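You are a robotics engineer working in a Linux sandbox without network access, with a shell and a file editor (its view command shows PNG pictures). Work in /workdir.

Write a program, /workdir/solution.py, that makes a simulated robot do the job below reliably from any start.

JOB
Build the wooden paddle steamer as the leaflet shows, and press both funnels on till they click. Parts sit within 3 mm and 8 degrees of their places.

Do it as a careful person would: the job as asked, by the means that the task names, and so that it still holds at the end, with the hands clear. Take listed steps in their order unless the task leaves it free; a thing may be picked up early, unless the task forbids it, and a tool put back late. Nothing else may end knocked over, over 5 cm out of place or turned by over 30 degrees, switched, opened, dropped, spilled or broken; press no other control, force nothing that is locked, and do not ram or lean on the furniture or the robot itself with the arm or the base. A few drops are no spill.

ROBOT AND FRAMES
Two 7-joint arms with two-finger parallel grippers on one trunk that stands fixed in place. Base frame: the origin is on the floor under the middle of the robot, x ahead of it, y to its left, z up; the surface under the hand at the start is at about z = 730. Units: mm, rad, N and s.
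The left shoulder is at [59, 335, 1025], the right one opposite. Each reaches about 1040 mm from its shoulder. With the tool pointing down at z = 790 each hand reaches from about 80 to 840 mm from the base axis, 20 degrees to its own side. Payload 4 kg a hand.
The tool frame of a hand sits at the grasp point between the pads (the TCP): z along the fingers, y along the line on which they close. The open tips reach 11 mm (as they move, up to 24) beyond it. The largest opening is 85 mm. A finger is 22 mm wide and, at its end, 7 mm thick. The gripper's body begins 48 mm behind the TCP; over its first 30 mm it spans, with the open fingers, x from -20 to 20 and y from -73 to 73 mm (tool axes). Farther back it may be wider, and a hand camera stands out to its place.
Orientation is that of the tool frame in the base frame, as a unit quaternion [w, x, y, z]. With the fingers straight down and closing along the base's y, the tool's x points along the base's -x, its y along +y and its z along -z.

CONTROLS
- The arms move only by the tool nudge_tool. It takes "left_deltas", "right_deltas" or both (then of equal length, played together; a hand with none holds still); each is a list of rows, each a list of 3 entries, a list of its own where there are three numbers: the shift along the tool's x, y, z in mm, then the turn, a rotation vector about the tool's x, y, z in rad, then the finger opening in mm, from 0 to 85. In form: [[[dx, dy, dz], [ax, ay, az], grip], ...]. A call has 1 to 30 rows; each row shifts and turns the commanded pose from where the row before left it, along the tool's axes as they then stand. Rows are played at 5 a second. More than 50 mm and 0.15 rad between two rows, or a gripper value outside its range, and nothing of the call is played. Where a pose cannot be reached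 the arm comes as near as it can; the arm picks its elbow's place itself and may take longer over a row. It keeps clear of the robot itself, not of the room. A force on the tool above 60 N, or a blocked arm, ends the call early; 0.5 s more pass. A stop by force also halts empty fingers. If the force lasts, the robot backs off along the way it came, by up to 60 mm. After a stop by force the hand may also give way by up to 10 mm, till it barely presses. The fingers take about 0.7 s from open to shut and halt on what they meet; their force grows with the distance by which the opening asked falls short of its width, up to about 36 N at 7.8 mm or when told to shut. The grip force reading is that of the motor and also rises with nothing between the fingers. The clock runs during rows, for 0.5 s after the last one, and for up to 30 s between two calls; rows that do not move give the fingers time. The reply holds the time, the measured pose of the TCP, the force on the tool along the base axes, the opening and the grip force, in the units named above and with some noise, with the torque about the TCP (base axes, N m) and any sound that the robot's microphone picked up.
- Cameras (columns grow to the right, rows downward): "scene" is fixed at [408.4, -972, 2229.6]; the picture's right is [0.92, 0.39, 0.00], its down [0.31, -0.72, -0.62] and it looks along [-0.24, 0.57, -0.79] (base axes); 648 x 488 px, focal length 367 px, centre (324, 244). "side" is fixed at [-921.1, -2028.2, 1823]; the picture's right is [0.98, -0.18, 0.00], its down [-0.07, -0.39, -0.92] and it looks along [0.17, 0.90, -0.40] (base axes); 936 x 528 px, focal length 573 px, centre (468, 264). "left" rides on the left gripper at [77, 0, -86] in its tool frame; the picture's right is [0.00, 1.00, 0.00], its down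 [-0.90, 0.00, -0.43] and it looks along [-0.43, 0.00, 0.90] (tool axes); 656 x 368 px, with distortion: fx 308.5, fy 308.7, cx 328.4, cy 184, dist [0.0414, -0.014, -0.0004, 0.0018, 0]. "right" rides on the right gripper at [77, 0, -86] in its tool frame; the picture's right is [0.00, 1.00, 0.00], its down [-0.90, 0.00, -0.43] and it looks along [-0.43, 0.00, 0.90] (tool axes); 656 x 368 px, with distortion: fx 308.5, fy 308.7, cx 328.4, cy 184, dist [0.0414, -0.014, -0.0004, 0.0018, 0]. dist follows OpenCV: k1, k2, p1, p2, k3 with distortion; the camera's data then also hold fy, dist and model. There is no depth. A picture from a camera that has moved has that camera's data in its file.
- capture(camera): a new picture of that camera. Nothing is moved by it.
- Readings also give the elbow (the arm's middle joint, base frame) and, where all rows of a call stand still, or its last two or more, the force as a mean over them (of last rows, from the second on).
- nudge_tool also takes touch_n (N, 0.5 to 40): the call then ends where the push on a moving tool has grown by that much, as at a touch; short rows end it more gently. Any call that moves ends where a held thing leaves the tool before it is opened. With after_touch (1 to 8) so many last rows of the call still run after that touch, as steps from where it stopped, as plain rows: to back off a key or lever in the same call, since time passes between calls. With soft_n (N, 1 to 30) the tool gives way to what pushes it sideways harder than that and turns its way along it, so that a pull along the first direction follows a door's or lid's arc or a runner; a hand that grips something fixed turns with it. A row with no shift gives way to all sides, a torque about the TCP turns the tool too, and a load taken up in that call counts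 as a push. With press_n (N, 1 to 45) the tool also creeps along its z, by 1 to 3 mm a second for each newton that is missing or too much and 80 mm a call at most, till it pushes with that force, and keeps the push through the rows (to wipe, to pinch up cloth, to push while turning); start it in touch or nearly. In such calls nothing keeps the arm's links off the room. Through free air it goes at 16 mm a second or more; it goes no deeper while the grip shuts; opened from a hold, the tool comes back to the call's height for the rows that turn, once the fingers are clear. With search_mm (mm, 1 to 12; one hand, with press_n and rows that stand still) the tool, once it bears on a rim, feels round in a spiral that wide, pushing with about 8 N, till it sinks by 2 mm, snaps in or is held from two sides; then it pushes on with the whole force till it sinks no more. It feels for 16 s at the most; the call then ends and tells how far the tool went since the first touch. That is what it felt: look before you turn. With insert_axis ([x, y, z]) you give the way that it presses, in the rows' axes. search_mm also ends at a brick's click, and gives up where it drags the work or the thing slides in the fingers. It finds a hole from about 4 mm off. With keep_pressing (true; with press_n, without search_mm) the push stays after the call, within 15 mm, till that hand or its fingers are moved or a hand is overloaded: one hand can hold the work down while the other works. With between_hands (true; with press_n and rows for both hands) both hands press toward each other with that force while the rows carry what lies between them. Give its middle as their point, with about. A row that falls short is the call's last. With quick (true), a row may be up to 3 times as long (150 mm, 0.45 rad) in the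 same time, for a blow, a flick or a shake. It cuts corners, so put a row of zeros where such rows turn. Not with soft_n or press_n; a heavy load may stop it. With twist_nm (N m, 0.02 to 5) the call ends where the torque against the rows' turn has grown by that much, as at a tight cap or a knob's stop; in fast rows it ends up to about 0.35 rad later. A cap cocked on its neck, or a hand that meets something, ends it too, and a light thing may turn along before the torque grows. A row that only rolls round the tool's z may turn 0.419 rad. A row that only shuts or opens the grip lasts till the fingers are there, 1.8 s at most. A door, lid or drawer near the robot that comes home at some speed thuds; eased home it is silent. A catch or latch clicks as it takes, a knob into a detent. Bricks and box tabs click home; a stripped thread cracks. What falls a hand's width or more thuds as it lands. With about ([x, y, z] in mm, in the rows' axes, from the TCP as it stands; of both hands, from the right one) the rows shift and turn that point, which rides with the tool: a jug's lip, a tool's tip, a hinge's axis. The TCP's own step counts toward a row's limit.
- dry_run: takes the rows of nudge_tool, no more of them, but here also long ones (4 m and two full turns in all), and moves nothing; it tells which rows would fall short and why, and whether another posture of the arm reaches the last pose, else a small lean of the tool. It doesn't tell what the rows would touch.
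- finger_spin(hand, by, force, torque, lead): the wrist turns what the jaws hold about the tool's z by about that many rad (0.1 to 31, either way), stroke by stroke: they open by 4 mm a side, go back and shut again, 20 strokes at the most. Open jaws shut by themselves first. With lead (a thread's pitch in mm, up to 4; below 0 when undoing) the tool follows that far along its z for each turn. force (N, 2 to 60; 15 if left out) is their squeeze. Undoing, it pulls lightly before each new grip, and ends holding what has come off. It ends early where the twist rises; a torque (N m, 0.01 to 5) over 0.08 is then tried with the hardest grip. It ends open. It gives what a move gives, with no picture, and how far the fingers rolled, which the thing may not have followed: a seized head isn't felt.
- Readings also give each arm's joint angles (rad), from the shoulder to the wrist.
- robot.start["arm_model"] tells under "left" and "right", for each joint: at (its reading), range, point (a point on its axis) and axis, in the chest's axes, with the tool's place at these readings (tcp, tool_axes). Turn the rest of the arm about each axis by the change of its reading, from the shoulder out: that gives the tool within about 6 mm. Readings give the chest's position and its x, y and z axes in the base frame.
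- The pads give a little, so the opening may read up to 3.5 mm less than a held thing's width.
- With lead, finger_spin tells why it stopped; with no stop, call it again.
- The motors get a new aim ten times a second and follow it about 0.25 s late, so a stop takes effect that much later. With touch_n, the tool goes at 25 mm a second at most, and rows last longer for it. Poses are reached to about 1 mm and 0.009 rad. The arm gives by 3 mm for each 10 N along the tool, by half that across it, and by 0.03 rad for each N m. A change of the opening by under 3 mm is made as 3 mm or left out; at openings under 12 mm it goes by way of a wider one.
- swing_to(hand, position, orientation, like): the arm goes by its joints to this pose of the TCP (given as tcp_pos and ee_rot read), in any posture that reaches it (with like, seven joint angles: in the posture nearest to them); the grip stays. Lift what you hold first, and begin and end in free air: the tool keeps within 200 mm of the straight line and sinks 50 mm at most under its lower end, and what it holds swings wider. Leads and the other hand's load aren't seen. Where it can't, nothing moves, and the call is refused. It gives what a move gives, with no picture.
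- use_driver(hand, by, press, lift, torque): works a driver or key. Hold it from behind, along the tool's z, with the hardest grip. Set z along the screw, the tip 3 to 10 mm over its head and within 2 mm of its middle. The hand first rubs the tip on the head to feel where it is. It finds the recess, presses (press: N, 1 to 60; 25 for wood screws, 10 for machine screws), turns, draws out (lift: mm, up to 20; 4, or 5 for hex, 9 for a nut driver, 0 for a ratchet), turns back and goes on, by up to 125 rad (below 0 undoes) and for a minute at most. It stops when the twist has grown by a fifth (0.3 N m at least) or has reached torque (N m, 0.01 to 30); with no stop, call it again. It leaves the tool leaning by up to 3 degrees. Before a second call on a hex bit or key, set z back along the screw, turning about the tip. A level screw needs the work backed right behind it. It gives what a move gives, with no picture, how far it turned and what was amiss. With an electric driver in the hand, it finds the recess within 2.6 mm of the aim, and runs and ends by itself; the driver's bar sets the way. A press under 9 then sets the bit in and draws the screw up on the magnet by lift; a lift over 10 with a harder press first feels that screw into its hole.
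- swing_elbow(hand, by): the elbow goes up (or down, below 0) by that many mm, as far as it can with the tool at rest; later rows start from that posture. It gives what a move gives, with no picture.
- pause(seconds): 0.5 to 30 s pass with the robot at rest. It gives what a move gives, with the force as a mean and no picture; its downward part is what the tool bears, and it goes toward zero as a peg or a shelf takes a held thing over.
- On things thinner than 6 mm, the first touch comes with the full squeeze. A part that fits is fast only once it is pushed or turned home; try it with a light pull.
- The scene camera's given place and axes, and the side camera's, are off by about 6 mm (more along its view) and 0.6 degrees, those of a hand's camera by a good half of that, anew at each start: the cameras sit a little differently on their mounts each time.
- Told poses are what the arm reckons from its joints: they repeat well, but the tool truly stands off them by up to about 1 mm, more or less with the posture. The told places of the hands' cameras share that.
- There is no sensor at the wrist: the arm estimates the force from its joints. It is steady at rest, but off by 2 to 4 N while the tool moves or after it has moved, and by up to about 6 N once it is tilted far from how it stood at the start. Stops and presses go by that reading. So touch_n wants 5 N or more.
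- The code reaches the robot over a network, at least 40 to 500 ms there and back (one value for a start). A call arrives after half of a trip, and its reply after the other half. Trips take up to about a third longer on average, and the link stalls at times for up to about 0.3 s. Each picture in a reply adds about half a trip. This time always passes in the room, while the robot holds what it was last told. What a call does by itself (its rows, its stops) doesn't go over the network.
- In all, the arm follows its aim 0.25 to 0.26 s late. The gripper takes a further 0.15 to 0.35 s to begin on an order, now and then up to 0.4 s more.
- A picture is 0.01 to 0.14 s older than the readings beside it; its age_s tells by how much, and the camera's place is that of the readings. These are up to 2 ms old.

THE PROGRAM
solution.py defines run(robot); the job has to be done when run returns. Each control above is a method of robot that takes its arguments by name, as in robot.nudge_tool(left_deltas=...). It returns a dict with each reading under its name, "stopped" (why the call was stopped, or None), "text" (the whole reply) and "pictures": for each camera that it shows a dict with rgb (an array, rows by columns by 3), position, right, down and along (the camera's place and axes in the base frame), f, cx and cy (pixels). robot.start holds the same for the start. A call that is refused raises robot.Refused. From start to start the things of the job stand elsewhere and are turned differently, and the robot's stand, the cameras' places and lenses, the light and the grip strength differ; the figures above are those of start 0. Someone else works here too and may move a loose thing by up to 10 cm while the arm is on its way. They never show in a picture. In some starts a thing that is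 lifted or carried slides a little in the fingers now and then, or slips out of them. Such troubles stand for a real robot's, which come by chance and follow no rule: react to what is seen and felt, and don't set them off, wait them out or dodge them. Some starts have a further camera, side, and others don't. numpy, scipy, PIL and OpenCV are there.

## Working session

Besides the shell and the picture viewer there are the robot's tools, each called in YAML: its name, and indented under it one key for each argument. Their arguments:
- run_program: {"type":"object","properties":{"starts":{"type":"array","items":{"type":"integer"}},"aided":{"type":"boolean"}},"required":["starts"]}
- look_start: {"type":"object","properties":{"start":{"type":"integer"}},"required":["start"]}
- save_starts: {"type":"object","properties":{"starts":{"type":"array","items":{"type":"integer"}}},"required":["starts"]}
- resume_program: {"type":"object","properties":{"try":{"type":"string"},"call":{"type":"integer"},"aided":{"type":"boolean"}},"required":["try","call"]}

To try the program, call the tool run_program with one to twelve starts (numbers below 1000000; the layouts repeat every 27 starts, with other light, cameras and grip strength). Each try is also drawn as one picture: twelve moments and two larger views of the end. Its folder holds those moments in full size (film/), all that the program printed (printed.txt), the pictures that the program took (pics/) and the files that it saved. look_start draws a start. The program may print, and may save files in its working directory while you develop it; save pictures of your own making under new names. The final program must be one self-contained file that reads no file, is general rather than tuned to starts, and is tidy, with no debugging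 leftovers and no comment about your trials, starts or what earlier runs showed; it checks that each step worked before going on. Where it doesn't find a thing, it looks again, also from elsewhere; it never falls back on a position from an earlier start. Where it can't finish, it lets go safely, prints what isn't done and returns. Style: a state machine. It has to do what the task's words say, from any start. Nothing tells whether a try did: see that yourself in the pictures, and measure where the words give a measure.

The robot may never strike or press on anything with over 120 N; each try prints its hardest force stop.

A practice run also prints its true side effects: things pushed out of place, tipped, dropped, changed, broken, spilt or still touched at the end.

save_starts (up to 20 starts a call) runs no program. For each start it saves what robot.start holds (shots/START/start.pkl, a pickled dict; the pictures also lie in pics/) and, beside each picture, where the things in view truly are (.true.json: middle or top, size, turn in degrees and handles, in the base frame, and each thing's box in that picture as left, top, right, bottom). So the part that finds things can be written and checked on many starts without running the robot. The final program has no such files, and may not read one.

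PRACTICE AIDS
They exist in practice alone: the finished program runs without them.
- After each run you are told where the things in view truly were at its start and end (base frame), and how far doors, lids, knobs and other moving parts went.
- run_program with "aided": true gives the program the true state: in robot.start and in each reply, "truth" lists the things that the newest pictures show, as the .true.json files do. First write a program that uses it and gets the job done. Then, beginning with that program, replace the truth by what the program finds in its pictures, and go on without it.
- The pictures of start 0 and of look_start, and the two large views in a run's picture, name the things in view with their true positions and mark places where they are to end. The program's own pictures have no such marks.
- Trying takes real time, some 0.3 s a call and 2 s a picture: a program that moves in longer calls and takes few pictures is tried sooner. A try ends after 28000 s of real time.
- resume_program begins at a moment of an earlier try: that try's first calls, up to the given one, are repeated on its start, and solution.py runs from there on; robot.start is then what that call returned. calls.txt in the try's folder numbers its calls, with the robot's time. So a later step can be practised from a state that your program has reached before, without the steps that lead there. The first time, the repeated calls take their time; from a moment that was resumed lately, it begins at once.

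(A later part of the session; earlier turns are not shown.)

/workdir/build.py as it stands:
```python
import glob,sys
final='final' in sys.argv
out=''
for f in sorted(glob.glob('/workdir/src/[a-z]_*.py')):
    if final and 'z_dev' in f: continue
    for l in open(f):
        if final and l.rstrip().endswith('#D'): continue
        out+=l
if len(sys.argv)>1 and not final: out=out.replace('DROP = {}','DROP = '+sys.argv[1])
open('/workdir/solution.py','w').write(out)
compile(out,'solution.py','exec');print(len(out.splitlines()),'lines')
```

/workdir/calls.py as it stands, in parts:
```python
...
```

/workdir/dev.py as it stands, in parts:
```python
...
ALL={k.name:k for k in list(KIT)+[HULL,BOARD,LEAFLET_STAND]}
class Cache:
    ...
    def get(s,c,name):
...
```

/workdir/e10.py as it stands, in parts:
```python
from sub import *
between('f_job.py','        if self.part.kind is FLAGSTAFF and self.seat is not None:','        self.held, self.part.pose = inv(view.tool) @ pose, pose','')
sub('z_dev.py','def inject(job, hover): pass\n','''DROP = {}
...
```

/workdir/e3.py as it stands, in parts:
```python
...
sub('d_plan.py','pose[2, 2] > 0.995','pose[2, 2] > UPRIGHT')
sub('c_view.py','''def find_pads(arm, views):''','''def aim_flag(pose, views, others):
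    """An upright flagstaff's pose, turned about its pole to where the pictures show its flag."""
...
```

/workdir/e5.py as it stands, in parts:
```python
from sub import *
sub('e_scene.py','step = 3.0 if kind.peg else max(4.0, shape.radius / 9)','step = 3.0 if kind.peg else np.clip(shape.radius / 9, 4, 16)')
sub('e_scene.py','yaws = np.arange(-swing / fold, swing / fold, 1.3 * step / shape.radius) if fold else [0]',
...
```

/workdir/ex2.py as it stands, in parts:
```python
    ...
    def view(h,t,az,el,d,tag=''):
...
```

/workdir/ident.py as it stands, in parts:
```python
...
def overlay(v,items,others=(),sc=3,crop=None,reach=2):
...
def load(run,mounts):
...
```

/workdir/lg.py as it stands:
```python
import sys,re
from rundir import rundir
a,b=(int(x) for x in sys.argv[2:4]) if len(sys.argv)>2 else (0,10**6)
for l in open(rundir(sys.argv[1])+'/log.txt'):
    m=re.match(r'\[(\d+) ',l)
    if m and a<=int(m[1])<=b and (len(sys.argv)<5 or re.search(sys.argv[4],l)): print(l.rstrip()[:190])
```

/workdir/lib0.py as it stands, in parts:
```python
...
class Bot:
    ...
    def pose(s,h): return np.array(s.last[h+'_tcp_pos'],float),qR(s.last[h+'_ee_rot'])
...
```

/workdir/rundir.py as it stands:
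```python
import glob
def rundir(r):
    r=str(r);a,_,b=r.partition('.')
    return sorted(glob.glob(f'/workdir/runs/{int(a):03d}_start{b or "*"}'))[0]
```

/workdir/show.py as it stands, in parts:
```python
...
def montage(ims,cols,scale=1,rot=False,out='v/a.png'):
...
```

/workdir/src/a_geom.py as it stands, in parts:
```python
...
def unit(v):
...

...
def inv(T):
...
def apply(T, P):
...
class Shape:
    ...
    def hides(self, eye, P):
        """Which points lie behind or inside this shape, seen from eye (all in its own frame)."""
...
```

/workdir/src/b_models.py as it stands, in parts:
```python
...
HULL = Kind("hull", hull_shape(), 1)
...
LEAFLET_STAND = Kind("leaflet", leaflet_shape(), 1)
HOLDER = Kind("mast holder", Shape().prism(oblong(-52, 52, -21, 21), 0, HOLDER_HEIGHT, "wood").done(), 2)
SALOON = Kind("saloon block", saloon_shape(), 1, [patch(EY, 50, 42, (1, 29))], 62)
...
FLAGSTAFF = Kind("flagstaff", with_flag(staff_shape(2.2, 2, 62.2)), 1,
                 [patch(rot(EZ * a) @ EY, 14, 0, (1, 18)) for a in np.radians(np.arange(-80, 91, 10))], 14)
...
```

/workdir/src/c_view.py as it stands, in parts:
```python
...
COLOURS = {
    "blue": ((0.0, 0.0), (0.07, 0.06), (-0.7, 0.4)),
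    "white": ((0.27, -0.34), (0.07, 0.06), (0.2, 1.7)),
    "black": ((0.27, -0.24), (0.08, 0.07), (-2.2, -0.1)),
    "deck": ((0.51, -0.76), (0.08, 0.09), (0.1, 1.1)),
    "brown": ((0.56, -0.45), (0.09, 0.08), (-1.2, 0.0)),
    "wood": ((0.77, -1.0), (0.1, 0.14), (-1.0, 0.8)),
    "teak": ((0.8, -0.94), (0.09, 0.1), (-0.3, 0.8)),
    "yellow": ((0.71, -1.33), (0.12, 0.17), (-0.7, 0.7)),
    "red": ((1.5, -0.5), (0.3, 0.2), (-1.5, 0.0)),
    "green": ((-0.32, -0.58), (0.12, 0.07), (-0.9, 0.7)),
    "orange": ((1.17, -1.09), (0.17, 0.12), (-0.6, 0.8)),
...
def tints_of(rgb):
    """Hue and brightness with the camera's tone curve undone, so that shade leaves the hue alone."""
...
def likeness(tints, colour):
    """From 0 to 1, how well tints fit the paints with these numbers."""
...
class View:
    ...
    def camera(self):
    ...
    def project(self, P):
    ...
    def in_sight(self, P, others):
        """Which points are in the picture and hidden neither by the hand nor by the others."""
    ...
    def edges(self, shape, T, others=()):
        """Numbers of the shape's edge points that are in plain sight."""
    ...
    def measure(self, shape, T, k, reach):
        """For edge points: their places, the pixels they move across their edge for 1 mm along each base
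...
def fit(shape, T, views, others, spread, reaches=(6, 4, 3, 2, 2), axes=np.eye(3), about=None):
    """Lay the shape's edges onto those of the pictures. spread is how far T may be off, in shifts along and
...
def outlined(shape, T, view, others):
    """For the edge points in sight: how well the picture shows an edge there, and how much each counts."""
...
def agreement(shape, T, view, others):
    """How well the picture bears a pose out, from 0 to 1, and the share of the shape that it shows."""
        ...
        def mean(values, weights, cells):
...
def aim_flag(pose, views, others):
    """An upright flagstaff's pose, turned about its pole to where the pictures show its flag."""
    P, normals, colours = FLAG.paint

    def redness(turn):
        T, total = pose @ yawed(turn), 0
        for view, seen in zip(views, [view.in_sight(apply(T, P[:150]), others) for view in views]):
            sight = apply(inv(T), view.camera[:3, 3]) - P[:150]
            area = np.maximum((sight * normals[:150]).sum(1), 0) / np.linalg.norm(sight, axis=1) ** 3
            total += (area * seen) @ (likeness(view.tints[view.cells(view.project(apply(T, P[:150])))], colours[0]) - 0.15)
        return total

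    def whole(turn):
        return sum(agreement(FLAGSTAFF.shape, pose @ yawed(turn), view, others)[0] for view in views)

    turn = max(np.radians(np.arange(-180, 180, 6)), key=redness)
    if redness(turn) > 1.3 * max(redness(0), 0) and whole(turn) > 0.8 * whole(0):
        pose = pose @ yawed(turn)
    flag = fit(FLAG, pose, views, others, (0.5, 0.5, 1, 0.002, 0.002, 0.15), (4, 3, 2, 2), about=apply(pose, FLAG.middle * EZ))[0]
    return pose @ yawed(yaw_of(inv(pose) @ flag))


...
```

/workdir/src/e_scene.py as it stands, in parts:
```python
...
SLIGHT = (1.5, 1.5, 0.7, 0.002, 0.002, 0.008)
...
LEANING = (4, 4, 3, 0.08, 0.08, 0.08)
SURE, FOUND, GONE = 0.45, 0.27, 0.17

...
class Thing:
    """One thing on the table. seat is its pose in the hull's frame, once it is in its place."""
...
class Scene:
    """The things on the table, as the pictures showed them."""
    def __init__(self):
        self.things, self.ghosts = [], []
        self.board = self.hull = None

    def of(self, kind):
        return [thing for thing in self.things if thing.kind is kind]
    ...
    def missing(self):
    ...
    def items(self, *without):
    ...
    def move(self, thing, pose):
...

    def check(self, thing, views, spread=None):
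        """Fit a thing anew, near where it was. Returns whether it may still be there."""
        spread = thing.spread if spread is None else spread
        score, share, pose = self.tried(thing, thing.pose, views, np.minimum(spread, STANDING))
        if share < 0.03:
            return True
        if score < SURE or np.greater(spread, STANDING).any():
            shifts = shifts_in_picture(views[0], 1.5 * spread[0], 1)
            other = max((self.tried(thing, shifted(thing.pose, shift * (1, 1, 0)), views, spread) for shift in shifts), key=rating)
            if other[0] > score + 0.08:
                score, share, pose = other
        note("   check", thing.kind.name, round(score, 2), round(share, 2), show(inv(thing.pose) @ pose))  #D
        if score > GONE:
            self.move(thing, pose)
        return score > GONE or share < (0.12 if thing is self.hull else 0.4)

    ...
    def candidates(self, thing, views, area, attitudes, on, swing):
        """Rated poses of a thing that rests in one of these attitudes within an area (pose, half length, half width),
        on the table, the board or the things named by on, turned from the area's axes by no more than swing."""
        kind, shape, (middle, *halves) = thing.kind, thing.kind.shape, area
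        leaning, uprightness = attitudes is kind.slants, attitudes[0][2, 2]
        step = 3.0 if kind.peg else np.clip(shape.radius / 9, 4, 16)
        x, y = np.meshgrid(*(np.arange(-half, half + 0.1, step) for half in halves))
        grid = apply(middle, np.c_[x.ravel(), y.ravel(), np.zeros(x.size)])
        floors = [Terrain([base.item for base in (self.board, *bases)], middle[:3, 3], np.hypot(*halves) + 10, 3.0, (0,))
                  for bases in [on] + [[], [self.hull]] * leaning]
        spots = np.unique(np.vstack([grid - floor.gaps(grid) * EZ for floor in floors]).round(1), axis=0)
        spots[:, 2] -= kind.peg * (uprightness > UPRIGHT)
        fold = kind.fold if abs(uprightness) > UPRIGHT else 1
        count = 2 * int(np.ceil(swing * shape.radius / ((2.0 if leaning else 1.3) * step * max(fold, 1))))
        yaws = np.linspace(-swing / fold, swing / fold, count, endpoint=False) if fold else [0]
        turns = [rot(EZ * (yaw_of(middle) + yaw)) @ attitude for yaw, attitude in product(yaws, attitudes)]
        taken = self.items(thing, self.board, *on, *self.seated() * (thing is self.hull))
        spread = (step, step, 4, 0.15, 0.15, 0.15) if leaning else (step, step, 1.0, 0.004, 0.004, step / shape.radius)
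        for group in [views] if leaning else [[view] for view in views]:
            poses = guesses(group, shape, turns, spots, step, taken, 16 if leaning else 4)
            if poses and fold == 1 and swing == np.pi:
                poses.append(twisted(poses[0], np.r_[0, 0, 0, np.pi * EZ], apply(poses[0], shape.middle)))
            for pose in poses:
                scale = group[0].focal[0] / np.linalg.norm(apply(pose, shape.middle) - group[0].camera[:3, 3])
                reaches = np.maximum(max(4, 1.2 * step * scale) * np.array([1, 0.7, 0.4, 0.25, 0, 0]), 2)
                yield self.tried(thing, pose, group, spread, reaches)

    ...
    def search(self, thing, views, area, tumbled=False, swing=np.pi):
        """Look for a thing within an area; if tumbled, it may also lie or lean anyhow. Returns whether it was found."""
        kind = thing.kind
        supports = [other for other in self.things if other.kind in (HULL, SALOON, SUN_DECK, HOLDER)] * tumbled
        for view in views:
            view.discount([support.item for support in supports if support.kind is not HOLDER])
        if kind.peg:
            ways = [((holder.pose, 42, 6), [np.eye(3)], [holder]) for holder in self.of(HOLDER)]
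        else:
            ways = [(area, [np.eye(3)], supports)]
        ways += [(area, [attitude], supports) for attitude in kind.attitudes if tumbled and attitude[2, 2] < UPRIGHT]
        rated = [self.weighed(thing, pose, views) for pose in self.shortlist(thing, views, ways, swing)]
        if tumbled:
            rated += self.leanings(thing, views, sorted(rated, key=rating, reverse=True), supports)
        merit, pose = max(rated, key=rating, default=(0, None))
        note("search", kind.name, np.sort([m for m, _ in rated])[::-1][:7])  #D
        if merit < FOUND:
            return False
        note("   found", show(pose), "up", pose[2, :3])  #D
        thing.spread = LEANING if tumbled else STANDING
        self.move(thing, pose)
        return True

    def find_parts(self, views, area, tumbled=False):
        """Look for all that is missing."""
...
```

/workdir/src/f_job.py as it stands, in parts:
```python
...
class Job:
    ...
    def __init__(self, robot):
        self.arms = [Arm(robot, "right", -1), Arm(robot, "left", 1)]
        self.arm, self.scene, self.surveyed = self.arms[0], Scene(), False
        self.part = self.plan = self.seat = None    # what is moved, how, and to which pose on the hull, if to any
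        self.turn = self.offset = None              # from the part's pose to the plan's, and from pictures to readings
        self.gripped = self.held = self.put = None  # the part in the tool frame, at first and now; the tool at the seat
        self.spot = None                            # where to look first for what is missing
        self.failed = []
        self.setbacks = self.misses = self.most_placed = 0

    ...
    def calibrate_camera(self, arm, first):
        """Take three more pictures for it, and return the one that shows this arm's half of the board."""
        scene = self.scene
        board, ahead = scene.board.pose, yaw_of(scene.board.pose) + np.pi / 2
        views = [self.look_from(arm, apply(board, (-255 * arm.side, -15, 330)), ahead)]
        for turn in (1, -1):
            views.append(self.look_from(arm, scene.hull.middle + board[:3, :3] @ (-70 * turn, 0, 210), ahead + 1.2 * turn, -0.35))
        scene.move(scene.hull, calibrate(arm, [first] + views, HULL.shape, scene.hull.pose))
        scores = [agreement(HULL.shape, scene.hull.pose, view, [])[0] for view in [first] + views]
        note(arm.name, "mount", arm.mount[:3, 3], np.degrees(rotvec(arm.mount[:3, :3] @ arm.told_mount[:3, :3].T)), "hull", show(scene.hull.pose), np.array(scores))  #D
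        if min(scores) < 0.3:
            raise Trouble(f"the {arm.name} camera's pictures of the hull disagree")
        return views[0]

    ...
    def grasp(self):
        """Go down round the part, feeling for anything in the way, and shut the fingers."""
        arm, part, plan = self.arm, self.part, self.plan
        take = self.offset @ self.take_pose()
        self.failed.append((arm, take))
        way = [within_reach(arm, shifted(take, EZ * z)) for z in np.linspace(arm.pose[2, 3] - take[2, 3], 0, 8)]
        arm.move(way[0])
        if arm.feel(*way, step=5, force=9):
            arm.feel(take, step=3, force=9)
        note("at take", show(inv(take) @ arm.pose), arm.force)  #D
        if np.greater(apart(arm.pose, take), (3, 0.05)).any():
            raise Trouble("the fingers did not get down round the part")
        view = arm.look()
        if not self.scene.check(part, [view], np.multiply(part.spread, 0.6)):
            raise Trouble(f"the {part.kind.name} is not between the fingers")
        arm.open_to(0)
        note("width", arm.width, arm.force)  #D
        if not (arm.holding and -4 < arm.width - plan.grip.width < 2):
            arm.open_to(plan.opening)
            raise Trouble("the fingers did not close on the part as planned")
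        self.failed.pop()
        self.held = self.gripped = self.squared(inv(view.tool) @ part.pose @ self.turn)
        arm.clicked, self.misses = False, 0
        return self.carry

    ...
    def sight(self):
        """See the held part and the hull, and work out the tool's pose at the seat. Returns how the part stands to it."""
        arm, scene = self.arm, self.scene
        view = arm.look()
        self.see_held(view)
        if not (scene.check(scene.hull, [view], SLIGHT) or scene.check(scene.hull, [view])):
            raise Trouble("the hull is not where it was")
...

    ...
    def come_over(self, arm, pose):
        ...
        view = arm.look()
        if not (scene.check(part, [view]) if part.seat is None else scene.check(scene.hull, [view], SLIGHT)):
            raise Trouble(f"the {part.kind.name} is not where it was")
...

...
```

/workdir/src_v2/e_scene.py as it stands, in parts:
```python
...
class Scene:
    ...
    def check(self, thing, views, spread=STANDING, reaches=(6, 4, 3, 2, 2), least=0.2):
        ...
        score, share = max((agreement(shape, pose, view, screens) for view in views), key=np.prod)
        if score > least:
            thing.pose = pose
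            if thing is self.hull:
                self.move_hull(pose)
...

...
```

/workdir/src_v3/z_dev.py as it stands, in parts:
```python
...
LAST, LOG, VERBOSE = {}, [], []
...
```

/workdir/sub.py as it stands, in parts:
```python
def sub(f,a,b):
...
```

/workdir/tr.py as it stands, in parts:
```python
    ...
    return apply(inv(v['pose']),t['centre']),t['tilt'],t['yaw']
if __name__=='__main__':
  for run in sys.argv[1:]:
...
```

```bash
cd /workdir && grep "mount\|board" runs/024_start33/log.txt | head -5 | cut -c1-170; cat > t29.py <<'E'
from tr import *
def parts(v,sh,T,O):
    e,cn=outlined(sh,T,v,O);a=agreement(sh,T,v,O);k=v.edges(sh,T,O);_,_,off,st=v.measure(sh,T,k,2);E=np.average(e,weights=cn)
    return 'score %.2f share %.2f paint %.2f edge %.2f (strength %.2f near %.2f)'%(*a,a[0]/E,E,np.average(st,weights=cn),np.average(abs(off)<1,weights=cn*st))
if __name__=='__main__':
  ims=[]
  for r in ('24.33','24.35'):
    C=Cache(r);K=sorted(C.d['views'])
    f=[f for c in sorted(C.d['fits']) if c>100 for f in C.d['fits'][c] if f[0]=='flagstaff'][0]
    H=[f for c in sorted(C.d['fits']) if c>30 for f in C.d['fits'][c] if f[0]=='hull'][0]
    for c in K[:11]:
        v=C.view(c);print(r,c,v.arm.name,'hull',parts(v,HULL.shape,fit(HULL.shape,H[1],[v],[],SLIGHT)[0],[]),v.arm.board_tint)
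        T=fit(FLAGSTAFF.shape,f[1],[v],[],SLIGHT)[0];O=[(ALL[n].shape,T) for n,T in f[3] if n=='mast holder']
        if agreement(FLAGSTAFF.shape,T,v,O)[1]>.3:
            print('      flag',parts(v,FLAGSTAFF.shape,T,O));u=(v.project(apply(T,FLAGSTAFF.shape.middle))*3).astype(int)
            im=np.pad(overlay(v,[],3),((130,130),(130,130),(0,0)));ims.append(im[u[1]:u[1]+260,u[0]:u[0]+260])
  montage(ims,6,1)
E
python t29.py
```

```text
[6 15s] board [667.  93.] [321. 739.] 10
[15 31s] right mount [ 77.93   0.14 -83.17] [ 0.1  -0.17  0.01] hull (612.1 93.6 737.2|-0.1 0.0 -79.9) [0.7  0.78 0.72 0.73]
[29 57s] left mount [ 72.48  -0.58 -84.82] [-0.18  0.08  0.21] hull (612.8 94.7 738.9|-0.0 0.0 -80.1) [0.45 0.46 0.37 0.4 ]
[29 57s]    check board 0.63 0.68 (-2.1 1.3 -0.2|-0.0 0.0 -0.1)
24.33 6 right hull score 0.72 share 0.95 paint 0.91 edge 0.79 (strength 0.80 near 0.99) [-0.16  0.15  2.1 ]
      flag score 0.58 share 0.94 paint 0.94 edge 0.62 (strength 0.77 near 0.80)
24.33 9 right hull score 0.79 share 0.61 paint 0.90 edge 0.87 (strength 0.93 near 0.94) [-0.16  0.15  2.09]
24.33 12 right hull score 0.71 share 0.70 paint 0.93 edge 0.77 (strength 0.86 near 0.89) [-0.15  0.14  1.96]
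24.33 15 right hull score 0.73 share 0.76 paint 0.94 edge 0.77 (strength 0.85 near 0.91) [-0.15  0.14  2.05]
24.33 20 left hull score 0.47 share 0.88 paint 0.72 edge 0.65 (strength 0.70 near 0.92) [-0.11  0.15  2.38]
      flag score 0.30 share 0.95 paint 0.76 edge 0.39 (strength 0.55 near 0.72)
24.33 23 left hull score 0.48 share 0.65 paint 0.68 edge 0.71 (strength 0.84 near 0.84) [-0.11  0.14  2.3 ]
      flag score 0.27 share 1.00 paint 0.61 edge 0.45 (strength 0.52 near 0.87)
24.33 26 left hull score 0.40 share 0.70 paint 0.59 edge 0.68 (strength 0.79 near 0.87) [-0.11  0.15  2.3 ]
24.33 29 left hull score 0.41 share 0.75 paint 0.62 edge 0.66 (strength 0.76 near 0.86) [-0.1   0.14  2.25]
24.33 32 left hull score 0.60 share 0.99 paint 0.81 edge 0.74 (strength 0.88 near 0.84) [-0.11  0.14  2.2 ]
24.33 35 left hull score 0.38 share 0.88 paint 0.62 edge 0.61 (strength 0.75 near 0.81) [-0.11  0.14  2.31]
      flag score 0.35 share 0.67 paint 0.87 edge 0.41 (strength 0.48 near 0.84)
24.33 38 left hull score 0.41 share 0.80 paint 0.64 edge 0.65 (strength 0.80 near 0.81) [-0.1   0.14  2.2 ]
      flag score 0.32 share 0.49 paint 0.82 edge 0.39 (strength 0.47 near 0.84)
24.35 7 right hull score 0.64 share 0.84 paint 0.92 edge 0.70 (strength 0.73 near 0.96) [-0.21  0.26  2.17]
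      flag score 0.34 share 0.97 paint 0.93 edge 0.37 (strength 0.60 near 0.62)
24.35 10 right hull score 0.68 share 0.60 paint 0.90 edge 0.75 (strength 0.89 near 0.85) [-0.22  0.27  2.31]
24.35 13 right hull score 0.69 share 0.70 paint 0.93 edge 0.75 (strength 0.84 near 0.89) [-0.2   0.26  2.16]
24.35 16 right hull score 0.69 share 0.75 paint 0.94 edge 0.73 (strength 0.81 near 0.90) [-0.2   0.26  2.18]
24.35 21 left hull score 0.52 share 0.88 paint 0.85 edge 0.62 (strength 0.70 near 0.88) [-0.22  0.27  2.31]
      flag score 0.30 share 0.97 paint 0.85 edge 0.36 (strength 0.51 near 0.70)
24.35 24 left hull score 0.62 share 0.63 paint 0.93 edge 0.67 (strength 0.81 near 0.83) [-0.21  0.26  2.19]
      flag score 0.33 share 1.00 paint 0.68 edge 0.48 (strength 0.52 near 0.93)
24.35 27 left hull score 0.63 share 0.70 paint 0.92 edge 0.68 (strength 0.76 near 0.90) [-0.21  0.25  2.09]
24.35 30 left hull score 0.50 share 0.74 paint 0.72 edge 0.69 (strength 0.78 near 0.88) [-0.22  0.27  2.34]
24.35 33 left hull score 0.67 share 0.91 paint 0.93 edge 0.73 (strength 0.85 near 0.86) [-0.21  0.26  2.16]
24.35 36 left hull score 0.57 share 0.91 paint 0.91 edge 0.63 (strength 0.77 near 0.82) [-0.21  0.26  2.21]
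      flag score 0.42 share 0.63 paint 0.98 edge 0.43 (strength 0.50 near 0.85)
24.35 39 left hull score 0.59 share 0.88 paint 0.86 edge 0.68 (strength 0.82 near 0.84) [-0.21  0.26  2.21]
      flag score 0.48 share 0.44 paint 0.96 edge 0.50 (strength 0.56 near 0.89)
```

View /workdir/v/a.png

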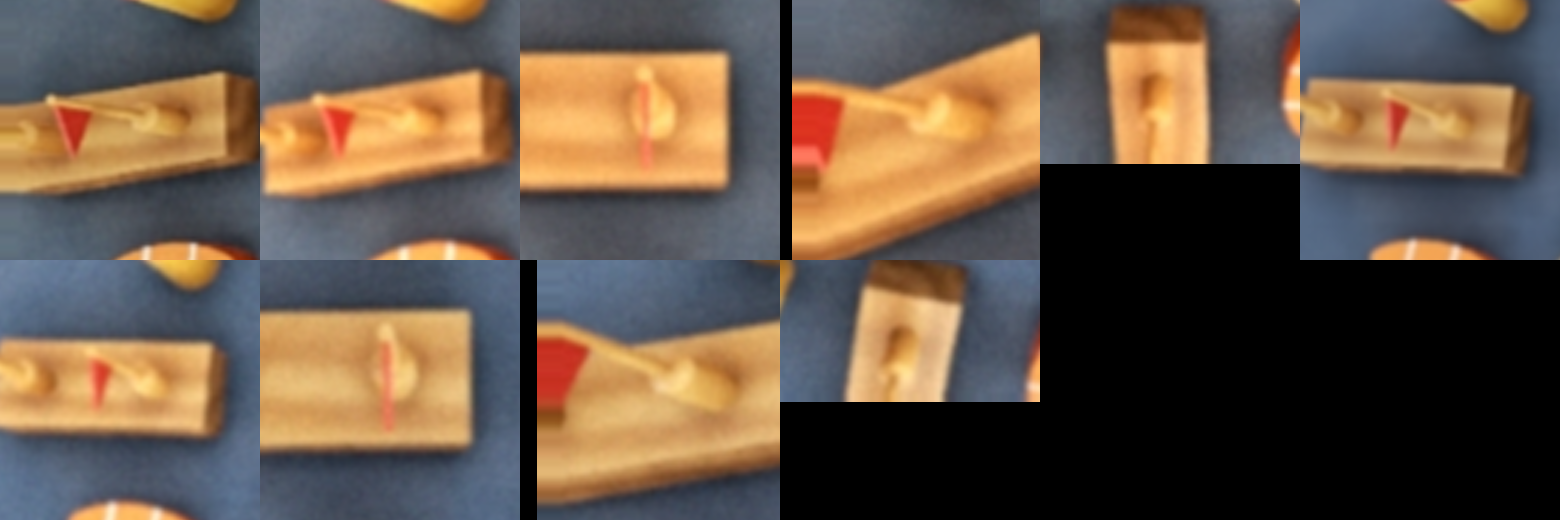

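```bash
cd /workdir && cat > t30.py <<'E'
from tr import *
import collections
N=list(COLOURS);out={}
for r in sys.argv[1:]:
    C=Cache(r);D=collections.defaultdict(list)
    for c in sorted(C.d['fits']):
        if c<45: continue
        best={}
        for f in C.d['fits'][c]:
            if f[4][0]>best.get((f[0],f[2]),(0,0,0,0,(0.15,)))[4][0]: best[f[0],f[2]]=f
        if len(C.d['fits'][c])>150: continue
        for f in best.values():
            v=C.view(f[2]);sh,T=ALL[f[0]].shape,f[1];O=[(ALL[n].shape,T) for n,T in f[3]]
            P,n,col=sh.paint;eye=apply(inv(T),v.camera[:3,3]);s=unit(eye-P);k=np.flatnonzero(((s*n).sum(1)>.3)&~sh.hides(eye,P));k=k[v.in_sight(apply(T,P[k]),O)]
            cells=v.cells(v.project(apply(T,P[k])));bt=(tints_of(v.rgb[:1,:1])-v.tints[:1,:1])[0,0]
            D[v.arm.name].append((f[0],col[k],v.rgb[cells],bt))
        C.v.clear()
    for a in D: out[r,a]=D[a]
pickle.dump(out,open('paints.pkl','wb'))
E
python t30.py 24.{24,25,26,27,28,29,30,31,32,33,34,35} 18.{15,16,17,18,19,20,21,22} && cat > t31.py <<'E'
from dev import *
out=pickle.load(open('paints.pkl','rb'));N=list(COLOURS)
rows=[]
for key,L in out.items():
    col=np.concatenate([x[1] for x in L]);t=np.vstack([tints_of(x[2][None])[0]-x[3] for x in L]);rgb=np.vstack([x[2] for x in L]);lk=likeness(t,col)
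    s='%s %-5s bt %s '%(*key,np.median([x[3] for x in L],0))
    for n in ('deck','brown','wood','teak','white'):
        k=col==N.index(n)
        s+='| %s %s %.2f'%(n[:2],np.median(t[k],0),lk[k].mean()) if k.sum()>30 else '| -'
    rows.append((lk[col==N.index('deck')].mean(),s))
rows.sort()
for _,s in rows[:7]+rows[-3:]: print(s)
E
python t31.py
```

```text
24.33 left  bt [-0.11  0.15  2.34] | de [ 0.66 -0.82  0.57] 0.51| br [ 0.6  -0.47 -0.46] 0.77| wo [ 0.87 -0.99 -0.02] 0.78| te [ 0.96 -0.93  0.5 ] 0.56| wh [ 0.36 -0.41  1.  ] 0.45
18.21 left  bt [-0.19  0.27  2.33] | de [ 0.62 -0.8   0.37] 0.65| br [ 0.6 -0.5 -0.5] 0.84| wo [ 0.83 -0.99 -0.02] 0.86| te [ 0.92 -0.95  0.43] 0.75| wh [ 0.4  -0.43  0.83] 0.42
24.35 left  bt [-0.22  0.27  2.32] | de [ 0.58 -0.79  0.41] 0.74| br [ 0.6  -0.51 -0.46] 0.83| wo [ 0.79 -0.97  0.  ] 0.83| te [ 0.87 -0.97  0.38] 0.84| wh [ 0.37 -0.44  0.82] 0.47
24.29 left  bt [-0.15  0.19  1.81] | de [ 0.47 -0.67  0.43] 0.75| br [ 0.49 -0.39 -0.46] 0.72| wo [ 0.7  -0.87 -0.18] 0.71| te [ 0.73 -0.79  0.36] 0.72| wh [ 0.25 -0.3   0.91] 0.83
24.32 left  bt [-0.18  0.15  2.1 ] | de [ 0.58 -0.72  0.39] 0.75| br [ 0.51 -0.42 -0.41] 0.88| wo [ 0.8  -0.92  0.17] 0.88| te [ 0.91 -0.85  0.16] 0.77| wh [ 0.4  -0.43  0.98] 0.42
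18.17 left  bt [-0.18  0.17  2.14] | de [ 0.5  -0.69  0.47] 0.76| br [ 0.51 -0.41 -0.42] 0.73| wo [ 0.69 -0.95  0.22] 0.79| te [ 0.78 -0.83  0.38] 0.81| wh [ 0.29 -0.35  0.85] 0.74
24.32 right bt [-0.28  0.24  1.92] | de [ 0.44 -0.67  0.71] 0.77| br [ 0.51 -0.4  -0.41] 0.70| wo [ 0.67 -0.84 -0.23] 0.83| te [ 0.75 -0.85  0.45] 0.92| wh [ 0.23 -0.31  0.88] 0.78
24.33 right bt [-0.17  0.16  2.12] | de [ 0.49 -0.72  0.41] 0.90| br [ 0.58 -0.47 -0.53] 0.89| -| -| -
24.26 right bt [-0.22  0.23  2.17] | de [ 0.54 -0.74  0.65] 0.90| br [ 0.58 -0.46 -0.47] 0.70| -| te [ 0.83 -0.95  0.43] 0.96| wh [ 0.31 -0.36  0.77] 0.75
24.29 right bt [-0.16  0.18  2.07] | de [ 0.54 -0.74  0.46] 0.91| br [ 0.52 -0.43 -0.5 ] 0.90| -| -| wh [ 0.39 -0.52  0.45] 0.27
```

```bash
cd /workdir && python calls.py 24.31 "range(56,62)" | cut -c1-330; python lg.py 24.31 71 90 "==|take|sun deck|width" | cut -c1-150; grep -B3 "did not get" runs/023_start1/log.txt | cut -c1-150; python calls.py 23.1 "range(206,212)" | cut -c1-330
```

```text
56 120.2 left 1 rows g 60.0 {} [617.3, 56.5, 889.4] F [1.3, 0.3, 0.6] M [-0.06, 0.09, -0.04] w 60.3 0.0  [] 
57 122.4 left 7 rows g 72.0 {} [759.4, 165.5, 806.0] F [0.2, -0.6, 0.7] M [0.14, 0.02, -0.02] w 72.3 0.0  [] 
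58 capture 
59 123.5 left 1 rows g 72.0 {} [760.2, 164.1, 805.8] F [-0.1, 0.9, 1.0] M [-0.11, -0.07, -0.04] w 72.3 0.0  [] 
60 127.1 left 15 rows g 72.0 {'touch_n': np.int64(9)} [761.7, 162.9, 766.1] F [0.4, -0.6, 5.7] M [0.15, -0.2, -0.01] w 73.3 1.7  [] 
61 128.3 left 3 rows g 72.0 {} [760.5, 164.0, 812.4] F [1.0, 0.6, 1.4] M [0.01, 0.1, -0.06] w 72.3 0.0  [] 
[71 143s]    check sun deck 0.01 1.0 (3.4 0.7 0.0|-0.0 0.0 1.2)
[71 143s] search sun deck [0.8  0.73 0.68 0.68 0.62 0.62 0.53]
[71 143s]    seat sun deck (-37.5 163.1 -81.2|0.0 0.2 -1.3)
[71 143s] == sun deck left 4.2 w 56 lean [24, 24] [-4.72  0.   24.18] 72 66
[76 163s]    check sun deck 0.9 0.9 (0.3 -0.5 -1.5|0.0 0.1 -0.0)
[78 168s] at take (-0.4 0.5 0.3|0.3 -0.2 0.0) [0.  1.6 1.4]
[79 168s]    check sun deck 0.91 0.8 (-0.2 0.1 -0.7|0.0 0.0 -0.0)
[80 170s] width 55.9 [0.  1.7 1.3]
[202 358s] == wheelhouse right 1.2 w 40 lean [0, 0] [ 0.    0.   41.29] 56 50 
[207 364s]    check wheelhouse 0.89 1.0 (1.0 -0.4 -1.1|0.0 -0.0 -0.5)
[209 370s] at take (-0.3 1.1 -3.4|0.2 -0.2 0.1) [-1.3 -1.1 -0.7]
[209 370s] TROUBLE grasp the fingers did not get down round the part (751.1 -304.2 783.2|116.8 137.0 -0.2)
206 364.3 right 11 rows g 56.0 {} [750.8, -302.4, 824.9] F [-1.5, -0.8, 2.1] M [0.09, -0.42, -0.08] w 56.6 0.1  [] 
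207 capture 
208 365.3 right 1 rows g 56.0 {} [749.6, -304.4, 824.6] F [-1.0, -0.1, 1.6] M [-0.13, -0.3, 0.02] w 56.6 0.1  [] 
209 369.7 right 15 rows g 56.0 {'touch_n': np.int64(9)} [751.1, -304.2, 783.2] F [-1.3, -1.1, -0.7] M [0.09, -0.38, -0.03] w 56.6 0.0  [] 
210 370.9 right 3 rows g 56.0 {} [750.5, -304.4, 832.4] F [-1.2, 0.1, 1.3] M [-0.25, -0.29, -0.1] w 56.6 0.0  [] 
211 dry_run every row is in reach
```

```bash
cd /workdir && cat > ed.py <<'E'
from sub import *
sub('c_view.py','"white": ((0.27, -0.34), (0.07, 0.06), (0.2, 1.7)),','"white": ((0.3, -0.36), (0.085, 0.07), (0.2, 1.7)),')
sub('c_view.py','"deck": ((0.51, -0.76), (0.08, 0.09), (0.1, 1.1)),','"deck": ((0.52, -0.75), (0.1, 0.1), (0.1, 1.1)),')
sub('c_view.py','"teak": ((0.8, -0.94), (0.09, 0.1), (-0.3, 0.8)),','"teak": ((0.82, -0.92), (0.11, 0.11), (-0.3, 0.8)),')
sub('c_view.py','"green": ((-0.32, -0.58), (0.12, 0.07), (-0.9, 0.7)),','"green": ((-0.31, -0.56), (0.12, 0.08), (-1.2, 0.7)),')
sub('e_scene.py','SURE, FOUND, GONE = 0.45, 0.27, 0.17','''
# Ratings of a pose. FAINT will do for a thing that has just been seen and now lies in the hand's shade.
SURE, FOUND, GONE, FAINT = 0.45, 0.27, 0.17, 0.08''')
sub('e_scene.py','def check(self, thing, views, spread=None):','def check(self, thing, views, spread=None, least=GONE):')
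sub('e_scene.py','''        if score > GONE:
            self.move(thing, pose)
        return score > GONE or share''','''        if score > least:
            self.move(thing, pose)
        return score > least or share''')
sub('e_scene.py','''        self.board = self.hull = None
''','''        self.board = self.hull = None
        self.least_merit = FOUND
''')
sub('e_scene.py','if merit < FOUND:','if merit < self.least_merit:')
sub('e_scene.py','taken, 16 if leaning else 4)','taken, 16 if len(spots) < 200 or leaning else 4)')
sub('f_job.py','np.multiply(part.spread, 0.6)):','np.multiply(part.spread, 0.6), FAINT):')
sub('f_job.py','if not (scene.check(scene.hull, [view], SLIGHT) or scene','if not (scene.check(scene.hull, [view], SLIGHT, FAINT) or scene')
sub('f_job.py','else scene.check(scene.hull, [view], SLIGHT)):','else scene.check(scene.hull, [view], SLIGHT, FAINT)):')
sub('f_job.py','if min(scores) < 0.3:','if min(scores) < FOUND - 0.02 * self.setbacks:')
sub('f_job.py','''                break
        self.spot = None
''','''                break
        scene.least_merit = max(0.8 * scene.least_merit, GONE) if scene.missing() else FOUND
        self.spot = None
''')
E
python ed.py; cat > t32.py <<'E'
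"""survey searches offline"""
from tr import *
VERBOSE.clear()
for r in sys.argv[1:]:
    C=Cache(r);c=min(c for c in C.d['fits'] if any(f[0]=='saloon block' for f in C.d['fits'][c]))
    f=[f for f in C.d['fits'][c] if f[0]=='saloon block'];nums=sorted({g[2] for g in f});B=[g for g in C.d['fits'][c] if g[0]=='board'][-1]
    sc=Scene()
    for n,T in [('board',B[1])]+f[0][3]:
        t=Thing(ALL[n])
        if n=='hull': sc.hull=t
        if n=='board': sc.board=t
        sc.move(t,T)
    LOG.clear();t0=time.time();sc.find_parts([C.view(k) for k in nums],(sc.board.pose,380,162))
    ref={'saloon block':[(116,151)],'sun deck':[(-117,149)],'wheelhouse':[(265,157)],'paddle box':[(-280,-41),(285,-44)],'lifeboat':[(-275,19)],'capstan':[(269,15)],'mast':[(-323,88)],'flagstaff':[(-267,88)],'funnel':[(-265,159),(264,81)],'mast holder':[(-295,88)]}
    err=[(t.kind.name,min(np.linalg.norm((inv(sc.hull.pose)@t.pose)[:2,3]-p) for p in ref[t.kind.name])) for t in sc.things if t.kind.name in ref]
    print(r,'%.0fs'%(time.time()-t0),' '.join(l.split('[')[-1][:4] for l in LOG if 'search' in l),[k.name for k in sc.missing()],[(n,round(e)) for n,e in err if e>6],flush=True)
E
(python t32.py 24.{33,35,24,25,26,27,28} 18.{15,16,17} > o1.txt & python t32.py 21.2 24.{29,30,31,32,34} 18.{18,19,20,21,22} > o2.txt; wait; cat o1.txt o2.txt)
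```

```text
24.33 41s 0.66 0.79 0.61 0.52 0.65 0.6  0.75 0.62 0.52 0.68 0.36 0.31 [] []
24.35 39s 0.83 0.82 0.61 0.6  0.58 0.52 0.79 0.69 0.63 0.7  0.53 0.23 ['flagstaff'] []
24.24 40s 0.55 0.81 0.63 0.62 0.6  0.59 0.76 0.62 0.61 0.63 0.56 0.41 [] []
24.25 43s 0.63 0.8  0.69 0.55 0.65 0.64 0.77 0.66 0.63 0.67 0.56 0.46 [] []
24.26 40s 0.89 0.87 0.7  0.63 0.63 0.52 0.78 0.68 0.65 0.73 0.55 0.46 [] []
24.27 37s 0.7  0.83 0.68 0.52 0.53 0.49 0.78 0.53 0.59 0.62 0.52 0.48 [] []
24.28 40s 0.86 0.86 0.68 0.67 0.64 0.56 0.83 0.68 0.64 0.75 0.55 0.5  [] []
18.15 37s 0.77 0.84 0.7  0.66 0.58 0.56 0.79 0.64 0.68 0.63 0.68 0.5  [] []
18.16 41s 0.88 0.8  0.7  0.65 0.62 0.54 0.75 0.68 0.68 0.75 0.64 0.47 [] []
18.17 42s 0.82 0.76 0.67 0.5  0.51 0.46 0.76 0.55 0.64 0.63 0.52 0.4  [] []
21.2 43s 0.9  0.79 0.69 0.55 0.63 0.6  0.77 0.68 0.56 0.74 0.52 0.42 [] []
24.29 39s 0.85 0.78 0.59 0.56 0.52 0.49 0.77 0.54 0.61 0.54 0.47 0.39 [] []
24.30 40s 0.88 0.85 0.68 0.52 0.63 0.41 0.74 0.57 0.65 0.67 0.56 0.4  [] []
24.31 40s 0.91 0.84 0.69 0.61 0.64 0.54 0.78 0.62 0.62 0.7  0.64 0.53 [] []
24.32 33s 0.63 0.86 0.64 0.64 0.61 0.5  0.78 0.63 0.58 0.7  0.59 0.49 [] []
24.34 39s 0.89 0.82 0.71 0.6  0.72 0.66 0.78 0.61 0.67 0.72 0.6  0.49 [] []
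18.18 37s 0.87 0.75 0.72 0.69 0.66 0.64 0.79 0.63 0.65 0.71 0.61 0.46 [] []
18.19 42s 0.88 0.88 0.69 0.64 0.67 0.64 0.82 0.68 0.67 0.77 0.59 0.52 [] []
18.20 39s 0.88 0.52 0.68 0.61 0.63 0.47 0.76 0.67 0.68 0.72 0.69 0.52 [] []
18.21 41s 0.87 0.82 0.63 0.63 0.6  0.56 0.74 0.62 0.55 0.69 0.46 0.37 [] []
18.22 31s 0.88 0.81 0.7  0.54 0.65 0.6  0.76 0.65 0.68 0.72 0.57 0.61 [] []
```

```bash
cd /workdir && grep -h "push 2[08]\|push 36\|push 45" runs/0{18,21,22,23,24}_*/log.txt | cut -c1-100 | awk '{print $4}' | sort | uniq -c; grep -B1 -A1 "snap" runs/024_*/log.txt | grep -v "^--" | cut -c10-130 | awk 'NR%3==0' | head -30; grep -c "search_mm" runs/0{18,24}_*/log.txt | tr '\n' ' ' | sed 's/runs.//g;s/.log.txt//g'
```

```text
     71 20
      4 28
start24/log.txt-[99 200s] push 20 {}  [-5.2  2.8 20.2] 881.1
start24/log.txt-[156 289s] push 20 {}  [-3.7 -2.8 18.6] 917.1
start25/log.txt-[104 229s] push 20 {}  [-5.2 -3.4 20.3] 880.2
start25/log.txt-[127 270s] push 20 {}  [-6.1  5.7 18.3] 886.6
start26/log.txt-[93 209s] push 20 {}  [-4.5 -3.1 19.6] 881.7
start26/log.txt-[128 264s] push 20 {}  [-1.4  1.4 19.7] 917.6
start27/log.txt-[103 208s] push 20 {}  [-3.6 -1.5 19.2] 917.3
start27/log.txt-[123 242s] push 20 {}  [-7.2  4.  18.8] 886.9
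start28/log.txt-[106 206s] push 20 {}  [-4.8  5.  20.1] 882.2
start28/log.txt-[128 237s] push 12 {}  [-3.1 -3.1 10.5] 881.5
start29/log.txt-[112 241s] push 20 {}  [-2.2  2.3 18.7] 881.2
start29/log.txt-[150 301s] push 28 {}  [-6.3  3.4 27.7] 917.0
start30/log.txt-[103 221s] push 20 {}  [-5.3 -2.3 18.1] 917.1
start30/log.txt-[135 274s] push 20 {}  [-6.3  3.1 18.8] 916.9
start31/log.txt-[109 216s] push 20 {}  [-5.5  5.2 20.2] 885.2
start31/log.txt-[145 267s] push 28 {}  [-7.7 -6.3 28.4] 916.9
start32/log.txt-[92 203s] push 12 {}  [-0.4 -1.7 11.1] 880.0
start32/log.txt-[114 240s] push 12 {}  [-3.3  2.3 10.7] 885.3
start33/log.txt-[110 239s] push 20 {}  [-4.2  1.1 19.4] 883.4
start33/log.txt-[147 294s] push 20 {}  [-5.5  0.6 17.9] 917.3
start34/log.txt-[115 227s] push 20 {}  [-6.  -5.5 20.2] 880.5
start34/log.txt-[138 261s] push 20 {}  [-6.   3.2 19.4] 883.6
start35/log.txt-[115 281s] push 20 {}  [-6.2  4.8 19.8] 885.8
start35/log.txt-[138 321s] push 20 {}  [-4.9 -3.2 19.1] 882.2
018_start15:0 018_start16:0 018_start17:2 018_start18:1 018_start19:0 018_start20:3 018_start21:1 018_start22:1 024_start24:1 024_start25:0 024_start26:1 024_start27:0 024_start28:1 024_start29:0 024_start30:1 024_start31:0 024_start32:0 024_start33:0 024_start34:0 024_start35:1 
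```

```bash
cd /workdir && cat > t33.py <<'E'
import pickle,glob,collections
D=collections.Counter()
for f in glob.glob('runs/02[1-4]_*/rec.pkl'):
    for n,a,r in pickle.load(open(f,'rb')):
        if r.get('heard'): D[n,str(r['heard']),'press_n' in a]+=1
print(D)
E
python t33.py; sed -i 's/^    print(r,/    if len(sys.argv)==2: print("\\n".join(l for l in LOG))\n    print(r,/' t32.py; python t32.py 18.20 | grep -A1 wheel; grep -A1 "search wheel" runs/018_start20/log.txt
```

```text
Counter({('nudge_tool', 'snap', True): 41, ('nudge_tool', 'thud', False): 3, ('nudge_tool', 'thud, thud', False): 1})
[0 0s] search wheelhouse [0.52 0.36 0.36 0.16]
[0 0s]    found (810.6 -185.6 738.3|0.2 -0.1 -71.1) up [-0.  0.  1.]
[30 57s] search wheelhouse [0.72 0.37 0.25 0.16]
[30 57s]    found (811.4 -185.2 738.7|0.1 -0.0 -73.0) up [-0.  0.  1.] 
```

```bash
cd /workdir && python build.py '{"saloon block":.7,"sun deck":.5,"funnel":.3,"wheelhouse":.6,"paddle box":.6,"capstan":.8,"lifeboat":.8,"mast":.7,"flagstaff":.6}'
```

```text
2154 lines
```

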